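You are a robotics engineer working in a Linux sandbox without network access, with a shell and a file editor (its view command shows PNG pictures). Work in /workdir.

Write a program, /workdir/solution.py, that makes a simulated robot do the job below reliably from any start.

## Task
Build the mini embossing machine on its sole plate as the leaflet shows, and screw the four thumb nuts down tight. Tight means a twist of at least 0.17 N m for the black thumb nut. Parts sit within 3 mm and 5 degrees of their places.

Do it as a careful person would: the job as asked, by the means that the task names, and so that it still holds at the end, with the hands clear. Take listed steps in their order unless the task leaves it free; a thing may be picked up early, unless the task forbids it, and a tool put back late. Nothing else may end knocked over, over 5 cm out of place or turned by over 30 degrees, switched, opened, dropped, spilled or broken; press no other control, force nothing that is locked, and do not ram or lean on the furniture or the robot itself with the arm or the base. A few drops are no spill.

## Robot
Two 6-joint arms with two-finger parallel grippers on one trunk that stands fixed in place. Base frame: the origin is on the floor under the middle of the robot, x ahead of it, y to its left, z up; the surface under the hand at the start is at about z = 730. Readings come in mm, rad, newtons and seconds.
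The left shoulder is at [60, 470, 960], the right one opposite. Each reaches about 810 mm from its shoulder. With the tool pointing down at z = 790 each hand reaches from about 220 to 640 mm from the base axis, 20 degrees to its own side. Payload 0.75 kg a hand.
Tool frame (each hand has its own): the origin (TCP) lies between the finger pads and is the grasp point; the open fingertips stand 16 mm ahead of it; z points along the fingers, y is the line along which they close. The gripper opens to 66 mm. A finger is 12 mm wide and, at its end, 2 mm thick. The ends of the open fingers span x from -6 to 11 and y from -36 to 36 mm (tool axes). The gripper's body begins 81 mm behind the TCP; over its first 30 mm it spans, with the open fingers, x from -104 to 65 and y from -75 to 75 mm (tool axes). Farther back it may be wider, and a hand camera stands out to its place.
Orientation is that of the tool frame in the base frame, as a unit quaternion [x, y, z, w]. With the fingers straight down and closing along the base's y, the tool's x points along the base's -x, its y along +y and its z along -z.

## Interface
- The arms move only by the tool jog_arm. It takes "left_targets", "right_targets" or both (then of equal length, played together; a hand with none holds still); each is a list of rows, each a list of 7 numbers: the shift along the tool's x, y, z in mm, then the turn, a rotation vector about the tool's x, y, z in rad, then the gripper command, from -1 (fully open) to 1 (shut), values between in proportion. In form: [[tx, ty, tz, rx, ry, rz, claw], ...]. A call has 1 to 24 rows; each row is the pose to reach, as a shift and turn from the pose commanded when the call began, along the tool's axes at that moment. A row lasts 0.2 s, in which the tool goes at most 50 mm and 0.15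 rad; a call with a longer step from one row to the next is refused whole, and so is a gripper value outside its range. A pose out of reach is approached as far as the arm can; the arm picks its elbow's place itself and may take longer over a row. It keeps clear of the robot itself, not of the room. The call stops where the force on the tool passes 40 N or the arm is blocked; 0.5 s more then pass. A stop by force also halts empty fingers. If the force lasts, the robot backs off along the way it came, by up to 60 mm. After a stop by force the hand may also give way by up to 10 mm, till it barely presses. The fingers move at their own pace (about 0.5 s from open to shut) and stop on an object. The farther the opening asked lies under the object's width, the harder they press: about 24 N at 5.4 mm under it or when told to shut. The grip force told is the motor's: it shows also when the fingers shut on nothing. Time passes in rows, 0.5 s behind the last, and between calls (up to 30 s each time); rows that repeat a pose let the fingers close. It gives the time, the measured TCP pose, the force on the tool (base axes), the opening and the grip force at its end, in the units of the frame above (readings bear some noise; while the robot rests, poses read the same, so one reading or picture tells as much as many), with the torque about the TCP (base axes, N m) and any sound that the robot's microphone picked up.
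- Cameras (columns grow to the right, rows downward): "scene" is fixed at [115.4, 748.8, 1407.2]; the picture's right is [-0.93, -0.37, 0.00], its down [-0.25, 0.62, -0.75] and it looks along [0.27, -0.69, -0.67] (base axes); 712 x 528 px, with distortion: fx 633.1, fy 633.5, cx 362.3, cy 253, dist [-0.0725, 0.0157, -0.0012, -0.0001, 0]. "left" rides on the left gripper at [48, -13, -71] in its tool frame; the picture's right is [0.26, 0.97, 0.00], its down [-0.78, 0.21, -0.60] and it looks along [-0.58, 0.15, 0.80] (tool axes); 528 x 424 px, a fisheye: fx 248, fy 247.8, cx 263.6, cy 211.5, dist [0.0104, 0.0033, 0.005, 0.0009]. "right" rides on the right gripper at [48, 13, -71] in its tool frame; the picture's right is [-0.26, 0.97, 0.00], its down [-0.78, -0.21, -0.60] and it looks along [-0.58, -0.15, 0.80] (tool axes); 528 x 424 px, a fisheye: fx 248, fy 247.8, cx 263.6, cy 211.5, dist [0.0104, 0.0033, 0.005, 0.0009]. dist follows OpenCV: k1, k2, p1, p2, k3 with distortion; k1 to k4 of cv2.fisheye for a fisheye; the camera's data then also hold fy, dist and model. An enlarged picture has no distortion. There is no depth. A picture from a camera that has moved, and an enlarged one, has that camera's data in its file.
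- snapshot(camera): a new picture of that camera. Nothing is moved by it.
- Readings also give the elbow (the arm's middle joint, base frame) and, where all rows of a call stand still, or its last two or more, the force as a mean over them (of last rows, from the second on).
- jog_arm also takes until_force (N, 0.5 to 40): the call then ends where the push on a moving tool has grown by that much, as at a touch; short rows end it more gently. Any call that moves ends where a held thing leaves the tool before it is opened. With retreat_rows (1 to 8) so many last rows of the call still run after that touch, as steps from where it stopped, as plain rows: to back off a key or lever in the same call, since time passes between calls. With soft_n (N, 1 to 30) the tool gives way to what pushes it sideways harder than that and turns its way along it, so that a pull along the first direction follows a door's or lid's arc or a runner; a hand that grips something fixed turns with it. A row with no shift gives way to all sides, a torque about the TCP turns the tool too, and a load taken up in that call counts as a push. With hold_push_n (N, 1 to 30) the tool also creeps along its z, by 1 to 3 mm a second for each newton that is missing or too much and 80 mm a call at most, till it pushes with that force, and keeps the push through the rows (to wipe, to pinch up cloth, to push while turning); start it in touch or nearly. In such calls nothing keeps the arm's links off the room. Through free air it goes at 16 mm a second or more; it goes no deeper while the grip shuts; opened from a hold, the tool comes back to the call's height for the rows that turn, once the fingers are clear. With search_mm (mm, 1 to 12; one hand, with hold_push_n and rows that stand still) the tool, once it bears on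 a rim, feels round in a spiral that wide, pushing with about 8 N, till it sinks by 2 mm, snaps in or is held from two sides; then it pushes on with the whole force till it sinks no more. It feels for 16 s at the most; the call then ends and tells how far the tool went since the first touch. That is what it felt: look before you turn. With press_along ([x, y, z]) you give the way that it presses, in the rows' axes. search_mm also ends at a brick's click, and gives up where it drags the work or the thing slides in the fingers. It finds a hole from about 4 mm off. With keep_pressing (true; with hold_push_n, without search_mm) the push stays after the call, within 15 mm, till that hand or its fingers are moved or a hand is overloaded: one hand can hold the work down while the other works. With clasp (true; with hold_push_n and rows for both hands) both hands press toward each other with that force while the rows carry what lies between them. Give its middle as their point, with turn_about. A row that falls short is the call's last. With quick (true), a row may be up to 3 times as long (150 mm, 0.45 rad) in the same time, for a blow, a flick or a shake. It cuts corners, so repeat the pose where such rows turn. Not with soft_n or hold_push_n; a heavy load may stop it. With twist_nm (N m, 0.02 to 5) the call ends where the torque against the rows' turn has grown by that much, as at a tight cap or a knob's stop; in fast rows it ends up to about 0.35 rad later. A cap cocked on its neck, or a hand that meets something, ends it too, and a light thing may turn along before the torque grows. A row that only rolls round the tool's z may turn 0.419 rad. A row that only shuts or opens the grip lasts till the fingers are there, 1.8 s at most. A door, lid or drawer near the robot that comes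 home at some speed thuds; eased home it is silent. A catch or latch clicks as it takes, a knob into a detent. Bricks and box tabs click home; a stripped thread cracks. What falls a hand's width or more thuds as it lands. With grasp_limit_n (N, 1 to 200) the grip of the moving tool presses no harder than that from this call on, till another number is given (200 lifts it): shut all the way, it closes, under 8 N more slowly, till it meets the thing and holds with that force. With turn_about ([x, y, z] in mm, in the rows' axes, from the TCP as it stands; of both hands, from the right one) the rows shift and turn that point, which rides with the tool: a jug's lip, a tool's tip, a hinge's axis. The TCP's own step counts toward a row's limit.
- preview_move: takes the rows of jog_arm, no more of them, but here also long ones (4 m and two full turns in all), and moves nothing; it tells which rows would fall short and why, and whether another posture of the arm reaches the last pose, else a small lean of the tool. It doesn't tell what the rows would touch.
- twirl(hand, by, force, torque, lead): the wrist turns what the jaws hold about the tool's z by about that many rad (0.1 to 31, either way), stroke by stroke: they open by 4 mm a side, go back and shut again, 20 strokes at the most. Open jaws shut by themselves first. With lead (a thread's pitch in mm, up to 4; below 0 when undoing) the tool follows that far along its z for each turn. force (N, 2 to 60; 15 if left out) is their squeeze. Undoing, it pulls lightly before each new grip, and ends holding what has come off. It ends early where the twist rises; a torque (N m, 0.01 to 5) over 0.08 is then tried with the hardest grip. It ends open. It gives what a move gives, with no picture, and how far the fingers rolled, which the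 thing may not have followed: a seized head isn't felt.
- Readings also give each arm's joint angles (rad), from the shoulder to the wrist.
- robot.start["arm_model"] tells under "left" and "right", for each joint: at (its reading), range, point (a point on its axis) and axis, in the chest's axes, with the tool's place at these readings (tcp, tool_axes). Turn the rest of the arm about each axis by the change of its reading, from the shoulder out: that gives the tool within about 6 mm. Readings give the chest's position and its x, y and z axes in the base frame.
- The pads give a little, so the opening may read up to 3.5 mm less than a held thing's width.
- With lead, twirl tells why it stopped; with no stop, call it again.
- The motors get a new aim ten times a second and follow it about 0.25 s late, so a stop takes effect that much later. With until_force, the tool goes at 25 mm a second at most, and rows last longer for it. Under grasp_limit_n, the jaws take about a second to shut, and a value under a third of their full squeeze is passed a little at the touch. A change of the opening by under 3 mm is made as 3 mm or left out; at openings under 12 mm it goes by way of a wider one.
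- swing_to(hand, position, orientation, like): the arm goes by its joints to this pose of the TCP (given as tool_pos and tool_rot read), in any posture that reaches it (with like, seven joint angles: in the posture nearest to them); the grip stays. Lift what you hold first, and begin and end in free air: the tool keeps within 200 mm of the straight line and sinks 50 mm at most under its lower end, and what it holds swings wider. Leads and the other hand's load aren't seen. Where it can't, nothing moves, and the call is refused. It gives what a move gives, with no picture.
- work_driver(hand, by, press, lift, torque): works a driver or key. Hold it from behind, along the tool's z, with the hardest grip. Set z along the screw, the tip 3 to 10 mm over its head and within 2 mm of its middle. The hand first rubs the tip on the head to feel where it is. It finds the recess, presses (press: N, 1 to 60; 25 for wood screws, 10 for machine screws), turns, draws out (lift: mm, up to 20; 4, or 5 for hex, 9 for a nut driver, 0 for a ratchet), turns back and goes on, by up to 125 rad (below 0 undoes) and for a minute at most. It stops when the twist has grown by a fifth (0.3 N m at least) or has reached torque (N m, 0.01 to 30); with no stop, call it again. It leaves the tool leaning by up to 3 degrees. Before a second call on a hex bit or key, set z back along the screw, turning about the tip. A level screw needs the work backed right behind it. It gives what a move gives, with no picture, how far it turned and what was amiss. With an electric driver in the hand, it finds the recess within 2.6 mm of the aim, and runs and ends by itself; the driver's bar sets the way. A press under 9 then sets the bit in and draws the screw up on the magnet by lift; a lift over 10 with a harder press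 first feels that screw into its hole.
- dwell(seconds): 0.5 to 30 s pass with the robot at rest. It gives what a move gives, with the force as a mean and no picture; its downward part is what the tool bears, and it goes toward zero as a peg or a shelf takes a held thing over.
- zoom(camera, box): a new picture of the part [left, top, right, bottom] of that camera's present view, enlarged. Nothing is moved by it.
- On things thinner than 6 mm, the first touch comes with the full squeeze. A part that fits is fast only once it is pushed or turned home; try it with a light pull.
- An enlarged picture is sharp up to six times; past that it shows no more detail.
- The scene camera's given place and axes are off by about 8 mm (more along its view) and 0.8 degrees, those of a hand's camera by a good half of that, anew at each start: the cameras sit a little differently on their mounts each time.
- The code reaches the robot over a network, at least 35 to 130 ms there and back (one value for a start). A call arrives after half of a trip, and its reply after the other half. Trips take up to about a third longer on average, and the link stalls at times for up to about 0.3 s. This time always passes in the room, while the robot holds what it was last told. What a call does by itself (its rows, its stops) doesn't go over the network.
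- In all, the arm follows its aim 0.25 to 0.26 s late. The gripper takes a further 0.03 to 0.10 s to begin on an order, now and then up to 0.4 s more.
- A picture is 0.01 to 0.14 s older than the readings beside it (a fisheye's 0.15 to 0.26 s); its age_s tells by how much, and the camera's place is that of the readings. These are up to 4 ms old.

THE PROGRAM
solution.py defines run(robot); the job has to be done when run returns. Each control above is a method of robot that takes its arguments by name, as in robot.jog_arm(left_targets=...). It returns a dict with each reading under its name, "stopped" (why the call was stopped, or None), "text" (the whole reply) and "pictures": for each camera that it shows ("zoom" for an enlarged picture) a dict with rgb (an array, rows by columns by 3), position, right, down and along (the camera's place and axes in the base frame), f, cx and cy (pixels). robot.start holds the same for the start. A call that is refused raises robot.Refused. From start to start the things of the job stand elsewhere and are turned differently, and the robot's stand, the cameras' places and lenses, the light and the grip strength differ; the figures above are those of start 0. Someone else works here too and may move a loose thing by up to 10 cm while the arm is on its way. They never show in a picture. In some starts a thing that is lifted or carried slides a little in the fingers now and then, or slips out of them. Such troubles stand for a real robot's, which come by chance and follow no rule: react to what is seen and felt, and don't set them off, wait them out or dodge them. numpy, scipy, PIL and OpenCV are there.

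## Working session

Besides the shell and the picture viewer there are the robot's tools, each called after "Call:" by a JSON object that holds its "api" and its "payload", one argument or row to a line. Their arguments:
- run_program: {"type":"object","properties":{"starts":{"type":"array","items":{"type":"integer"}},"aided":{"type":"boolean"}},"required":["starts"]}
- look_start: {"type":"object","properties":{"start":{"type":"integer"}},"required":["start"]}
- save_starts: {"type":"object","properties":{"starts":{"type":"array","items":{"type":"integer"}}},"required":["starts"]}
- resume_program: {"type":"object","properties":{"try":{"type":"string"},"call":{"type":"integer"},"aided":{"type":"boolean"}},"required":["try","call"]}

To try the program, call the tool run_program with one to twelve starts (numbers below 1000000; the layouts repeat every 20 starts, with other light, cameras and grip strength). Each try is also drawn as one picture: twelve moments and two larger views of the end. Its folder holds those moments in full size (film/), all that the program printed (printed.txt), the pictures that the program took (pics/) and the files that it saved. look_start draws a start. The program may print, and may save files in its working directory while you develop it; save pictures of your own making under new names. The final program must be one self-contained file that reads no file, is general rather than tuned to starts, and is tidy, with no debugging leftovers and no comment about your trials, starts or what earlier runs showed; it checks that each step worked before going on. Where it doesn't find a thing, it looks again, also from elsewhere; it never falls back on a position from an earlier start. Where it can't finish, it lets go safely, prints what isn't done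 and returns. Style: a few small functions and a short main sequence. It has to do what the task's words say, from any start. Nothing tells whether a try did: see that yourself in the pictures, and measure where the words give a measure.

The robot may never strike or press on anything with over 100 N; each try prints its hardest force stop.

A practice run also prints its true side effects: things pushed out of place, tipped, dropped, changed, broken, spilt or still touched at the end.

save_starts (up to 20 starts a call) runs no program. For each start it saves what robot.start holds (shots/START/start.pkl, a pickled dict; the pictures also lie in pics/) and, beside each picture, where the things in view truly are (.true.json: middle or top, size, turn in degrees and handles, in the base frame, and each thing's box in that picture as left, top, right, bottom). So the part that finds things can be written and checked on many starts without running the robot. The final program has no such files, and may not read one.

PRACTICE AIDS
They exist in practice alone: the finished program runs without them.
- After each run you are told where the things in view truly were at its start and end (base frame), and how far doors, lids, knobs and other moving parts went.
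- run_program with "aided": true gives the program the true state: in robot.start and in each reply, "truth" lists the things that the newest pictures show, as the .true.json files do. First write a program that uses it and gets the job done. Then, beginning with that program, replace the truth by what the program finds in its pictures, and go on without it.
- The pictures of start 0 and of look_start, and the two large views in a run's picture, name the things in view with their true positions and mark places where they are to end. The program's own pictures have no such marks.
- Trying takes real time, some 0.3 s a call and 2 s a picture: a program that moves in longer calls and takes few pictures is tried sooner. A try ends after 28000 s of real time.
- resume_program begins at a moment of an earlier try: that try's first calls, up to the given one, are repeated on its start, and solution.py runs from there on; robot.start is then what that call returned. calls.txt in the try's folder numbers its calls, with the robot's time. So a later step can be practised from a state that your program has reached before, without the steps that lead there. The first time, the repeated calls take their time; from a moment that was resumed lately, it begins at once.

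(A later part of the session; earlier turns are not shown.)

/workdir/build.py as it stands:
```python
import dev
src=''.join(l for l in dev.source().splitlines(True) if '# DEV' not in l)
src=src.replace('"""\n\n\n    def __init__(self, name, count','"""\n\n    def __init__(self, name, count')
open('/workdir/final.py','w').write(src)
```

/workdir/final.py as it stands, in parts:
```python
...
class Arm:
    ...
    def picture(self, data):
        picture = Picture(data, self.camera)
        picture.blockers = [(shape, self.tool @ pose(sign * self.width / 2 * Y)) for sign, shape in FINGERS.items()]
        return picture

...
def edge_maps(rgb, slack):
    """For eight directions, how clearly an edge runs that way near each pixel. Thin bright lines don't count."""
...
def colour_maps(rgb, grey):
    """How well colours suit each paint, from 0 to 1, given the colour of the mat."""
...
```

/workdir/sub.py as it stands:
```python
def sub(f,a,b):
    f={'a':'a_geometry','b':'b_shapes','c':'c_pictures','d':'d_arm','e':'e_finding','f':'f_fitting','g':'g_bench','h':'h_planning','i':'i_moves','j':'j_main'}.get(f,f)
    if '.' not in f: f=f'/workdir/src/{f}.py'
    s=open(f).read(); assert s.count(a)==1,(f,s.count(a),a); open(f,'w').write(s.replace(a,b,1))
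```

```bash
cd /workdir && sed -n 520,1010p final.py
```

```text
        joints = self.solve(tools)
        slack = np.minimum(joints - LIMITS[0], LIMITS[1] - joints).min(-1)
        good = slack > -.1
        body = apply(tools[good], HAND_BODY)
        room = norm((body[..., ::2] - self.errors[:3:2] - STAND_CORNER).clip(0), axis=-1) - STAND_ROOM
        slack[good] = np.minimum(slack[good], np.minimum(room, SIDE_ROOM - abs(body[..., 1])).min(-1) / 100)
        return slack

    def calibrate(self, afresh=False):
        """Fits the arm's errors to all camera poses that the grid gave. The first of them tells which cell is which."""
        joints, seen = map(np.array, zip(*self.fixes))

        def misfit(errors, spread):
            cameras = self.model(joints, errors) @ self.mount(errors)
            shift = seen[:, :3, 3] - cameras[:, :3, 3]
            shift[1:, :2] = wrap(shift[1:, :2])
            shift[1:, :2] /= spread
            return np.r_[shift.ravel() / .5, vector(inv(cameras) @ seen)[:, 3:].ravel() / .0025,
                         (errors - self.expected) / SPREAD]
        for spread in (1e3, 10, 3, 1) if afresh else (1,):
            self.errors = least_squares(misfit, self.errors, x_scale=SPREAD, args=(spread,), max_nfev=25 if afresh else 4,
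                                        loss='soft_l1' if spread > 10 else 'cauchy', f_scale=2).x

    def picture(self, data):
        picture = Picture(data, self.camera)
        picture.blockers = [(shape, self.tool @ pose(sign * self.width / 2 * Y)) for sign, shape in FINGERS.items()]
        return picture

    def snapshot(self):
        return self.picture(self.call('snapshot', camera=self.side)['pictures'][self.side])

    def look(self):
        """Takes a picture and lets the grid in it correct where the arm believes it is."""
        picture = self.snapshot()
        if fit_grid(picture, rough=False) or fit_grid(picture, rough=True):
            if gap(picture.camera, self.camera)[0] < 6:
                self.fixes.append((self.joints, picture.camera))
                self.calibrate()
                self.local = picture.camera @ inv(self.model(self.joints, self.errors) @ self.mount(self.errors))
        picture.camera = self.lens.camera = self.camera
        return picture

    def zoom(self, point, span):
        """An enlarged picture of so many mm around a point."""
        self.lens.camera = self.camera
        half = np.clip(self.lens.focal[0] * span / 2 / norm(point - self.camera[:3, 3]), 36, 170)
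        middle = np.clip(self.lens.project(point), half, np.array(self.lens.rgb.shape[1::-1]) - half)
        box = [int(v) for v in np.r_[middle, middle].round() + int(half) * np.array([-1, -1, 1, 1])]
        return self.picture(self.call('zoom', camera=self.side, box=box)['pictures']['zoom'])

    def jog(self, rows, **options):
        """Plays rows of shifts and turns. A change of the opening comes first."""
        rows = rows if self.opening == self.asked else [np.zeros(6), *rows]
        targets = [[*map(float, row), float(1 - 2 * self.opening / OPEN)] for row in rows]
        self.asked = self.opening
        self.update(self.call('jog_arm', **{f'{self.side}_targets': targets}, **options))

    def follow(self, path, pace=40, **options):
        """Drives through joint readings, at most so many mm a row. False if it was stopped.
        The command runs ahead of each joint by the play that the joint's friction leaves."""
        path = np.vstack([self.joints, path])
        progress = np.r_[0, np.cumsum(abs(np.diff(path, axis=0)).max(1) + 1e-9)]
        marks = np.linspace(0, progress[-1], int(progress[-1] / .004) + 2)
        path = np.array([np.interp(marks, progress, angles) for angles in path.T]).T
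        radius = (UPPER_ARM * np.cos(path[:, 1]) + FOREARM * np.cos(path[:, 1] - path[:, 2]))[:, None]
        bands, plays = PLAY * np.where(SHOULDER, .5 + radius / 1050, 1), [self.play]
        for step, band in zip(np.diff(path, axis=0), bands):
            plays.append(np.clip(plays[-1] + step * band / .002, -band, band))
        aim, ahead = forward(self.joints + self.play), forward(path + plays)
        gone, k = np.r_[0, np.cumsum(norm(np.diff(forward(path)[:, :3, 3], axis=0), axis=1))], 0
        while k < len(path) - 1:
            steps, rows = vector(inv(aim) @ ahead), [np.zeros(6)]
            while k < len(path) - 1 and len(rows) < 23 and norm(rows[-1][3:]) < 2.7:
                sizes = norm((steps[k + 1:] - rows[-1]).reshape(-1, 2, 3), axis=2) / [46, .14]
                k += max(np.r_[(sizes > 1).any(1) | (gone[k + 1:] - gone[k] > pace), True].argmax(), 1)
                rows.append(steps[k])
            self.jog(rows[1:] + rows[-1:], **options)
            aim = aim @ pose(rows[-1][:3], rows[-1][3:])
            if self.stopped:
                self.play = -SHOULDER * (radius[k] - 290) / 15000
                return False
        play = inverse(aim) - self.joints
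        play += .5 * np.clip(plays[-1] - play, -.008, .008) * (abs(plays[-1]) > .9 * bands[-1])
        self.play = np.clip(play, -bands[-1] - .01, bands[-1] + .01)
        return True

    def move(self, tool, **options):
        """A straight move."""
        return self.follow(self.solve(line(self.tool, tool)), **options)

    def insist(self, path, **options):
        """Drives through free air. The joints' friction alone can stop the arm, so it goes on from where it got to."""
        for _ in range(3):
            if self.follow(path, **options):
                return True
            if 'force' not in self.stopped:
                break
            path = path[abs(path - self.joints).max(1).argmin():]
        return False

    def feel_down(self):
        """Feels round with a held part that bears on a rim, and pushes it in."""
        self.jog(np.zeros((2, 6)), hold_push_n=4, search_mm=5, press_along=(-self.tool[2, :3]).tolist())
        self.play = 0 * self.play

    def ease(self):
        """After a push the command lies far below the tool. Raises it at the shoulder alone, till that follows."""
        start = self.joints
        for _ in range(8):
            self.follow([self.joints + .003 * SHOULDER])
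            if self.stopped or self.joints[1] > start[1] + .001:
                break
            self.play = self.play - .006 * SHOULDER

    def settle(self, tool, within=.6, tries=5):
        """Corrects the pose till the soft joints have brought the tool there."""
        for _ in range(tries):
            distance, angle = gap(self.tool, tool)
            if max(distance, angle * .7) < within or not self.move(tool, pace=25):
                break
        return not self.stopped

    def lowest(self, tools):
        return apply(tools, np.vstack([hand_corners(OPEN), self.load]))[..., 2].min(-1)

    def raised(self, tool, by):
        """The pose lifted, and drawn in where the arm needs that."""
        inward = unit((self.errors[:3] - tool[:3, 3] + HAND * tool[:3, 2]) * [1, 1, 0])
        choices = pose(np.arange(0, 100, 2)[:, None] * inward + by * Z) @ tool
        return choices[(self.solve(choices)[:, 2] > LIMITS[0, 2] - .04).argmax()]

    def travel(self, tool):
        """Goes up, over everything on the table and down to a pose."""
        if max(gap(self.tool, tool)) < 10 and self.move(tool, pace=20):
            return
        start, end = (self.raised(place, max(SAFE_HEIGHT - self.lowest(place), 0)) for place in (self.tool, tool))
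        shares = np.linspace(0, 1, 300)[:, None]
        for hump in np.arange(0, .8, .04):
            over = self.solve(start) * (1 - shares) + self.solve(end) * shares
            over[:, 1:3] += hump * np.sin(np.pi * shares) ** .7 * [1, .6]
            if self.lowest(self.model(over[::6], self.errors)).min() > SAFE_HEIGHT - 6:
                break
        if len(self.load) and gap(self.tool, start)[0] > 4:
            self.insist(self.solve(line(self.tool, start)))
            if not self.settle(start, within=8, tries=2) or start[2, 3] - self.tool[2, 3] > 10:
                raise Trouble(f'what the {self.side} hand holds does not come up')
        path = np.vstack([self.solve(line(self.tool, start)), over])
        if not (self.insist(path) and (gap(end, tool)[0] < 1 or self.insist(self.solve(line(self.tool, tool)), pace=30))):
            raise Trouble(f'the {self.side} arm was stopped on its way')

    def grip(self, opening):
        self.opening = opening
        self.jog(np.zeros((1, 6)))

    def viewpoints(self, point, distance):
        """Poses in reach from which the camera sees a point from above, clear of the fingers, and their slants."""
        ray = self.lens.rays(self.lens.centre - [0, 55])
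        aimed = pose(turn=np.cross(ray, Z) / norm(ray[:2]) * np.arccos(ray[2])) @ inv(self.mount(self.errors))
        slants = np.radians(np.vstack([[0, 0], ring(12, 8), ring(24, 8), ring(36, 12)]))
        tools = combos(pose(point, np.c_[slants, 0 * slants[:, 0]]), spin(Z, np.arange(0, 360, 20)),
                       pose(distance * Z, np.pi * X) @ aimed)
        good = (self.slack(tools) > .12) & (self.lowest(tools) > SAFE_HEIGHT - 10)
        return tools[good], np.repeat(norm(slants, axis=1), 18)[good]

    def view(self, point, distance=260, unlike=()):
        """Goes to see a point: steeply and with little travel, or else as unlike some earlier joint readings as may be."""
        for farther in (0, 30, 60):
            tools, slants = self.viewpoints(np.asarray(point, float), distance + farther)
            if len(tools):
                joints = self.solve(tools)
                cost = 6 * slants + abs(joints - self.joints).max(1)
                for earlier in unlike:
                    cost += 8 * np.exp(-norm((joints - earlier) * [0, 0, 0, 1.5, 1.5, .7], axis=1))
                self.travel(tools[cost.argmin()])
                return True
        return False

    def park(self):
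        sign = np.sign(self.shoulder[1])
        home = np.array([-.3 * sign, 1.3, 1.5, 0, 1.2, np.clip(self.joints[5], -2.5, 2.5)])
        if abs(self.joints - home).max() > .15:
            self.travel(self.model(home, self.errors))


# ---------------------------------------------------------------- finding things

def edge_maps(rgb, slack):
    """For eight directions, how clearly an edge runs that way near each pixel. Thin bright lines don't count."""
    image = blur(cv2.morphologyEx(blur(np.sqrt(rgb + np.float32(8)), .5), cv2.MORPH_OPEN, np.ones((3, 3))), .6)
    gx, gy = slope(image, 1, 0), slope(image, 0, 1)
    xx, yy, xy = (gx * gx).sum(2), (gy * gy).sum(2), (gx * gy).sum(2)
    rise, direction, maps = np.hypot(xx - yy, 2 * xy), np.arctan2(2 * xy, xx - yy), []
    for angle in np.arange(8) * np.pi / 8:
        across = np.array([round(np.cos(angle)), -round(np.sin(angle))])
        crest = (rise >= np.roll(rise, across, (0, 1))) & (rise >= np.roll(rise, -across, (0, 1)))
        clear = crest * rise / (rise + .12) * np.clip(-2.5 * np.cos(direction - 2 * angle) - 1.3, 0, 1)
        maps.append(blur(cv2.dilate(clear.astype(np.float32), np.ones((slack, slack))), .6))
    return np.array(maps)


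def find_plate(picture):
    """The grid crossing on which the sole plate stands, if the picture shows it."""
    maps, eye = edge_maps(picture.rgb, 5), picture.camera[:3, 3]
    crossings = np.round(eye / GRID) * GRID * [1, 1, 0] + GRID * lattice(range(-10, 11), range(-10, 11), (0,))
    index = PLATE.edges(300 * Z)
    index = index[PLATE.middles[index, 2] < 11]
    pixels, ends = (picture.project(crossings[:, None] + PLATE.middles[index] + k * PLATE.steps[index]) for k in (0, 1))
    bins = np.round(np.arctan2(*(ends - pixels).T[::-1]).T * 8 / np.pi).astype(int) % 8
    seen = ((pixels >= 0) & (pixels < np.array(maps.shape[:0:-1]) - 1)).all(-1)
    u, v = (pixels.round().astype(int) * seen[..., None]).transpose(2, 0, 1)
    scores = (maps[bins, v, u] * seen).mean(1)
    second, best = np.sort(scores)[-2:]
    return crossings[scores.argmax()] if best > .45 and best > 1.25 * second else None


def calibrate(arm):
    """Finds the sole plate, makes it the origin, and learns the arm's errors from a round of views."""
    sign = np.sign(arm.shoulder[1])
    for spot in ((0, 30), (50, -50), (-50, 110), (60, 60), (-60, -50), (0, 180), (0, -130)):
        if arm.view([spot[0], sign * spot[1], 0], 250):
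            picture = arm.snapshot()
            plate = find_plate(picture) if fit_grid(picture, rough=True) else None
            if plate is not None:
                break
    else:
        raise Trouble(f'the {arm.side} camera does not find the sole plate')
    arm.expected[:3] -= plate
    arm.errors = arm.expected.copy()
    arm.fixes = [(arm.joints, pose(-plate) @ picture.camera)]
    for spot in ((-110, 60), (0, 140), (-80, 250), (40, 260), (-110, 150), (-40, 60), (-20, 200), (-100, 220), (0, 100)):
        arm.calibrate(afresh=True)
        if len(arm.fixes) == 7:
            return
        if arm.view([spot[0], sign * spot[1], 0], 250, unlike=[joints for joints, _ in arm.fixes]):
            picture = arm.snapshot()
            if fit_grid(picture, rough=True):
                arm.fixes.append((arm.joints, picture.camera))
    raise Trouble(f'the {arm.side} camera does not see the grid')


Match = collections.namedtuple('Match', 'evidence share place')
CLEAR, SURE, LIKELY = .76, .69, .52
LYING = np.diag([5, 5, .3, .002, .002, .15])
FREE = np.diag([5, 5, 8, .15, .15, .15])
SPECKS = lattice(np.linspace(-.5, .5, 7), np.linspace(-.5, .5, 7), (0,))
SLANTS = np.radians(np.insert(np.vstack([[0, 0], ring(17, 6), ring(34, 12)]), 2, 0, axis=1))


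def find_edges(picture, shape, place, reach):
    """For the shape's visible edge pieces: where they are, their normals and lengths in the picture,
    and how far off and how clear the best edge within reach (pixels) is."""
    index = shape.edges(apply(inv(place), picture.camera[:3, 3]))
    points = apply(place, shape.middles[index])
    pixels = picture.project(points)
    along = picture.project(points + shape.steps[index] @ place[:3, :3].T) - pixels
    good = picture.shows(points) & (norm(along, axis=1) > .5)
    if good.sum() < 8:
        return None
    points, pixels, along = points[good], pixels[good], along[good]
    normals, offsets = unit(along)[:, ::-1] * [1, -1], np.arange(-reach - 2, reach + 3)
    spots = (pixels[:, None, None] + normals[:, None, None] * offsets[:, None, None]
             + along[:, None, None] * np.linspace(-.4, .4, 5)[:, None]).astype(np.float32).reshape(len(points), -1, 2)
    values = cv2.remap(picture.tones, spots, None, cv2.INTER_LINEAR, borderMode=cv2.BORDER_REPLICATE)
    values = values.reshape(len(points), -1, 5, 3).mean(2)
    rise = np.where(shape.thin[index[good], None], 3 * (values[:, 2:] + values[:, :-2] - 2 * values[:, 1:-1]).sum(2).clip(0),
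                    norm(values[:, 2:] - values[:, :-2], axis=2))
    before, here, after = rise[:, :-2], rise[:, 1:-1], rise[:, 2:]
    peak = (here > before) & (here >= after)
    offsets = offsets[2:-2] + peak * .5 * (before - after) / np.minimum(before - 2 * here + after, -1e-6)
    clear = peak * np.tanh((here / .45) ** 2)
    best = np.arange(len(points)), (clear * here ** .25 * np.exp(-(offsets / reach) ** 2)).argmax(1)
    return points, normals, norm(along, axis=1), offsets[best], clear[best], shape.drawn[index[good]]


def fit(picture, shape, start, spread, reaches=(12, 8, 6, 4, 3, 3)):
    """Moves a shape from its start pose till its edges lie on the picture's. The spread (6 x n) holds the likely
    shifts and turns about the shape's middle, in world axes. Gives the pose and the share of edges borne out."""
    middle, moved, place = apply(start, shape.middle), np.zeros(spread.shape[1]), start
    for reach in reaches:
        found = find_edges(picture, shape, place, reach)
        if found is None:
            return Match(-1e3, 0, start)
        points, normals, lengths, offsets, clear, drawn = found
        pixels = picture.project(points)
        slopes = np.stack([((picture.project(points + .1 * axis) - pixels) * normals).sum(1) * 10 for axis in (X, Y, Z)], 1)
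        jacobian, step = np.c_[slopes, np.cross(points - apply(place, shape.middle), slopes)] @ spread, 0 * moved
        for _ in range(6):
            errors = offsets - jacobian @ step
            weight = clear * lengths.clip(max=12) / 12 / (1 + (errors / reach * 2.5) ** 2) ** 2 * (3 / reach) ** 2
            step += np.linalg.solve(jacobian.T * weight @ jacobian + np.eye(len(step)),
                                    jacobian.T * weight @ errors - moved - step)
        moved += step
        place = pose(middle + spread[:3] @ moved, spread[3:] @ moved) @ pose(-middle) @ start
    across, along = (abs(((pixels[:, None] - pixels) * way).sum(2)) for way in (normals, normals[:, ::-1] * [1, -1]))
    crowd = (np.exp(-(across / 2.5) ** 2) * (1 - along / lengths).clip(0)).sum(1)
    lengths = lengths / crowd * norm(middle - picture.camera[:3, 3]) / picture.focal[0]
    borne = (clear * np.exp(-(errors / 2) ** 2)) @ lengths
    return Match(borne - np.where(drawn, .25, .4) @ lengths, borne / lengths.sum(), place)


def colour_maps(rgb, grey):
    """How well colours suit each paint, from 0 to 1, given the colour of the mat."""
    r, g, b = np.moveaxis(np.log((rgb + 4.) / (grey + 4.)), -1, 0)
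    warmth, light = r - b, (r + g + b) / 3
    rules = {'teal': -warmth - .25, 'orange': np.minimum(warmth - .5, 2 * (r - g - .27)),
             'cream': np.minimum(.33 - abs(warmth - .08), light + .6), 'steel': .35 - abs(warmth),
             'black': np.minimum(.45 - abs(warmth), -.25 - light), 'wood': np.minimum(warmth - .17, light + .8)}
    return {name: np.clip(.5 + 5 * rule, 0, 1) for name, rule in rules.items()}


class Plan:
    """A picture redrawn as if from straight above."""

    def __init__(self, picture, middle, half, step):
        self.eye, self.step, self.corner = picture.camera[:3, 3], step, middle[:2] - half
        size = int(2 * half / step)
        self.spots = np.dstack([np.indices((size, size)).T * step + self.corner, np.zeros((size, size))])
        pixels = picture.project(self.spots).astype(np.float32)
        smooth = blur(picture.rgb, max(.5, step * picture.focal[0] / self.eye[2] / 2.5))
        self.rgb = cv2.remap(smooth, pixels, None, cv2.INTER_LINEAR)
        seen = picture.shows(self.spots[1::3, 1::3].reshape(-1, 3)).astype(np.float32)
        self.seen = cv2.resize(seen.reshape(int(len(seen) ** .5), -1), (size, size)) > .9
        self.edges = np.where(self.seen, edge_maps(self.rgb, 3), np.float32(.25))
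        self.colours = colour_maps(blur(self.rgb.astype(np.float32), 1), picture.grey)

    def guesses(self, kind, count):
        """The poses at which the outline of a kind of part, seen from above, fits best."""
        found, size = [], len(self.rgb)
        for rest in kind.found_in:
            index = kind.shape.edges(apply(inv(rest), 1e4 * Z))
            points, steps = apply(rest, kind.shape.middles[index]), kind.shape.steps[index] @ rest[:3, :3].T
            height = np.median(points[:, 2])
            keep = (abs(points[:, 2] - height) < 8) & (norm(steps[:, :2], axis=1) > .7) & ~kind.shape.drawn[index]
            points, steps = points[keep], steps[keep]
            scale = self.eye[2] / (self.eye[2] - height + 5) / self.step
            reach = int(norm(points[:, :2], axis=1).max() * scale) + 2
            edges = [np.pad(edges, reach, constant_values=.25) for edges in self.edges]
            paint = np.pad(np.where(self.seen, self.colours[kind.colour], .5).astype(np.float32), reach, constant_values=.5)
            best, yaws = np.zeros((size, size), np.float32), np.zeros((size, size))
            for yaw in np.arange(0, 180, 6 if reach * self.step > 25 else 20):
                turned, run = apply(spin(Z, yaw), points)[:, :2] * scale, apply(spin(Z, yaw), steps)
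                bins = np.round(np.arctan2(run[:, 1], run[:, 0]) * 8 / np.pi).astype(int) % 8
                score = sum(edges[k][v:v + size, u:u + size] for k, (u, v) in zip(bins, turned.round().astype(int) + reach))
                inner = (turned[::4] * .6).round().astype(int) + reach
                score *= sum(paint[v:v + size, u:u + size] for u, v in inner) / len(inner) / len(bins)
                yaws[score > best], best = yaw, np.maximum(best, score)
            peaks = np.argwhere((best == cv2.dilate(best, np.ones((9, 9)))) & (best > .3) & self.seen)
            for v, u in sorted(peaks, key=lambda peak: -best[tuple(peak)])[:count]:
                spots = [self.eye + (self.spots[v, u] - self.eye) * (1 - (height + level) / self.eye[2]) - height * Z
                         for level in (0, TABLE)]
                spot = spots[int(ground(spots[0]) < 0)]
                found.append((best[v, u], pose(spot, np.radians(yaws[v, u]) * Z) @ rest))
        return sorted(found, key=lambda guess: -guess[0])


def painted(picture, kind, points):
    """How well the colour at some points suits a kind of part, from 0 to 1."""
    pixels = picture.project(points)[picture.shows(points)].round().astype(int)
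    colours = picture.rgb[pixels[:, 1], pixels[:, 0]]
    return colour_maps(colours, picture.grey)[kind.colour].mean() if len(colours) > len(points) / 3 else 0


def ways_to_lie(kind, rest, spot):
    """Poses in which a part may rest at a spot: flat on the mat or the table, or leaning off the board's edge."""
    inside, ways = np.r_[spot[:2] - BOARD[0], BOARD[1] - spot[:2]], [(0, ground(spot))]
    if abs(inside.min()) < 15 + norm(kind.shape.corners - kind.shape.middle, axis=1).max():
        ways = [(0, 0), *((tilt, TABLE) for tilt in (0, 12, 22, 32)[int(inside.min() > 12):4 if kind.tips else 1])]
    for tilt, level in ways:
        poses = combos(spin([-Y, X, Y, -X][inside.argmin()], tilt), spin(Z, np.arange(0, 360, 15 if kind is NUT else 5)), rest)
        sunk = apply(poses, kind.shape.corners)[..., 2].min(1) * (tilt > 0)
        yield from np.split(pose((level - sunk)[:, None] * Z) @ poses, 4)


def ways_to_stray(kind, rest, spot):
    """Poses in which a part may have come down on the machine: with its middle at a spot, level or at a slant."""
    centred = pose(-apply(rest, kind.shape.middle)) @ rest
    for slant in SLANTS[:1 if kind is NUT else None]:
        yield from np.split(combos(pose(spot, slant), spin(Z, np.arange(0, 360, 7.5)), centred), 2)


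def sweep(picture, kind, spot, ways=ways_to_lie, reach=14):
    """Slides the outline of a part, resting in each of its ways, over the picture near a spot. Gives the best poses."""
    shape, eye, pixel = kind.shape, picture.camera[:3, 3], picture.project(spot)
    shrink = (.8 if kind is NUT else 1.5) * picture.focal[0] / norm(spot - eye)
    small = cv2.resize(picture.rgb, None, fx=1 / shrink, fy=1 / shrink, interpolation=cv2.INTER_AREA)
    seen = picture.shows(picture.on_level((lattice(*map(range, small.shape[:2]))[:, ::-1] + .5) * shrink, spot[2]))
    painted = cv2.dilate(colour_maps(small, picture.grey)[kind.colour], np.ones((3, 3)))
    maps = (edge_maps(small, 2) * (.3 + .7 * painted) - .25) * seen.reshape(small.shape[:2])
    maps = np.pad(maps, [(0, 0)] + [(2 * reach + 1,) * 2] * 2)
    windows = np.lib.stride_tricks.sliding_window_view(maps, (2 * reach + 1,) * 2, axis=(1, 2))

    def slide(place):
        middle = apply(place, shape.middle)
        place = pose(picture.on_level(pixel, middle[2]) - middle) @ place
        index = shape.edges(apply(inv(place), eye))
        index = index[~shape.drawn[index] | (kind is NUT)]
        index = index[::len(index) // 70 + 1]
        a, b = (picture.project(apply(place, shape.middles[index] + k * shape.steps[index])) / shrink for k in (0, 1))
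        bins = np.round(np.arctan2(*(b - a).T[::-1]) * 8 / np.pi).astype(int) % 8
        u, v = (a.astype(int) + reach + 1).clip(0, np.array(windows.shape[2:0:-1]) - 1).T
        score = np.tensordot(norm(b - a, axis=1) / norm(b - a, axis=1).sum(), windows[bins, v, u], 1)
        shift = (np.array(np.unravel_index(score.argmax(), score.shape)[::-1]) - reach) * shrink
        return score.max(), pose(picture.on_level(pixel + shift, middle[2]) - picture.on_level(pixel, middle[2])) @ place

    for k, rest in enumerate(kind.found_in):
        found = [max(map(slide, poses), key=lambda entry: entry[0]) for poses in ways(kind, rest, spot)]
        yield from (place for _, place in sorted(found, key=lambda entry: -entry[0])[:3 if k else 10])


def best_of(matches):
    return max(matches, key=lambda match: match.evidence)


def identify(picture, kind, spot, known=()):
    """The best match for a kind of part near a spot: lying flat in one of its ways, or else at a slant.
    Unless it is at a known pose, it counts for less where little of it shows or the colour is wrong."""
    def refine(starts, spread):
        matches = [fit(picture, kind.shape, place, spread, (8, 6, 4, 3, 3)) for place in starts]
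        leading = sorted(matches, key=lambda match: -match.evidence)[:1 if kind.tips else 8]
        return matches + [fit(picture, kind.shape, match.place @ twin, spread, (5, 4, 3, 3))
                          for match in leading for twin in kind.twins]

    flat = refine([*known, *sweep(picture, kind, spot)], LYING)
    best = max(flat, key=lambda match: match.evidence + 20 * kind.in_holder(match.place))
    trust = 1
    if kind.tips:
        slanted = best_of(refine([match.place for match in sorted(flat, key=lambda match: -match.evidence)[:12]], FREE))
        best = slanted if slanted.evidence > best.evidence + .6 * len(kind.shape.middles) ** .5 else best
        trust = np.clip(4 * best.evidence / norm(kind.shape.steps[kind.shape.sharp], axis=1).sum(), 0, 1) ** .5
    known = any(norm(apply(place, kind.shape.middle) - apply(best.place, kind.shape.middle)) < 6 for place in known)
    inner = apply(best.place, (kind.shape.skin[::3] + kind.shape.middle * .25) / 1.25)
    trust = 1 if known else trust * min(1, 1.5 * painted(picture, kind, inner))
    return best._replace(share=best.share * trust * (1.1 if kind.colour == 'steel' else 1))


def identify_stray(picture, kind, machine):
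    """The best match, or None, for a part that lies anyhow on the machine's shapes and does not reach into them."""
    def refine(starts):
        matches = sorted((fit(picture, kind.shape, place, FREE) for place in starts), key=lambda match: -match.evidence)
        return list(itertools.islice(filter(possible, matches), 8))

    def possible(match):
        inside = sum(shape.encloses(apply(inv(place) @ match.place, kind.shape.skin)) for shape, place in machine)
        return match.share > LIKELY and inside.mean() < .02

    tops = np.vstack([apply(place, shape.skin) for shape, place in machine])
    tops, step = tops[KDTree(RODS[:, :2]).query(tops[:, :2])[0] > 4], 15 if kind is NUT else 30
    spots = lattice(range(-90, 91, step), range(-75, 76, step), (0,))
    spots[:, 2] = [tops[norm(tops[:, :2] - spot[:2], axis=1) < step / 2, 2].max(initial=0) + 12 for spot in spots]
    leading = refine(place for spot in spots if painted(picture, kind, spot + SPECKS * step) > .15
                     for place in sweep(picture, kind, spot, ways_to_stray))
    matches = leading + refine(match.place @ twin for match in leading for twin in kind.twins)
    return best_of(matches) if matches else None


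# ---------------------------------------------------------------- what stands where

VIEWS = (-90, 90), (60, 110), (50, 330), (-100, 340)
MORE_VIEWS = (-20, 220), (-20, 440), (-170, 220), (0, 0), (110, 220), (-180, 30), (-150, 480), (80, 480), (-20, 580)
FARTHEST = 190, 590
BOARD_RIM = Shape([prism(lattice(*BOARD.T), -1, 0)]).middles


class Part:
    """A part at a pose, with the share of its edges that a picture bore out. Halfway, it is on its way to a seat."""

    def __init__(self, kind, place, share=1., halfway=False):
        self.kind, self.place, self.share, self.halfway = kind, place, share, halfway
        self.middle, self.skin = apply(place, kind.shape.middle), apply(place, kind.shape.skin)
        self.cells = set(map(tuple, np.round(self.skin[:, :2] / 5)))

    def overlaps(self, other):
        return len(self.cells & other.cells) > .4 * min(len(self.cells), len(other.cells))


def cradle(part):
    """Points on the wooden cradle of a roller or the hood."""
    along, points = part.place[:3, 1], lattice(range(-36, 37, 4), (-36, -32, -28, 28, 32, 36), (4, 8))
    if part.kind is not HOOD:
        points = lattice(range(-18, 19, 4), (-47, -42, -37, 37, 42, 47), np.arange(part.kind.holder + 6, 0, -5))
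    return points @ [np.cross(along, Z), along, Z] + part.place[:3, 3] * [1, 1, 0]


def find_pegs(plan):
    """Points on the small wooden pegs that stand on the mat."""
    wood = (plan.colours['wood'] > .5) & plan.seen
    _, _, stats, centres = cv2.connectedComponentsWithStats(wood.astype(np.uint8))
    small = (stats[:, cv2.CC_STAT_AREA] > 3) & (stats[:, 2:4].max(1) < 10)
    spots = np.insert(centres[small] * plan.step + plan.corner, 2, 0, axis=1)
    spots += (plan.eye - spots) * 5 / plan.eye[2]
    spots = spots[(ground(spots + 6) == 0) & (ground(spots - 6) == 0) & (norm(spots - plan.eye, axis=1) < 1.35 * plan.eye[2])]
```

```bash
cd /workdir && cp final.py final_037.py && rm -rf src_037 && cp -r src src_037 && cp final.py solution.py
```

```text
(no output)
```

```bash
cd /workdir && export OPENBLAS_NUM_THREADS=1 && python3 - <<'E'
from sub import sub
sub('f',"    painted = cv2.dilate(colour_maps(small, picture.grey)[kind.colour], np.ones((3, 3)))\n    maps = (edge_maps(small, 2) * (.3 + .7 * painted) - .25)","    paint = cv2.dilate(colour_maps(small, picture.grey)[kind.colour], np.ones((3, 3)))\n    maps = (edge_maps(small, 2) * (.3 + .7 * paint) - .25)")
E
python3 dev.py && python3 build.py && python3 -m pyflakes final.py 2>&1 | head; cp final.py final_037.py && rm -rf src_037 && cp -r src src_037 && cp final.py solution.py && timeout 300 python3 mock.py 5 | tail -3; ls runs | grep -E "_start2[0-9][0-9]$" | sed 's/.*_start//' | sort -u | tr '\n' ' '
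```

```text
python3.13: No module named pyflakes
5 built 15 moves 16 calls 560 sim 927 cpu 20 {'feed b hand': (20, -1.4)}
200 201 202 203 204 205 206 207 208 217 
```

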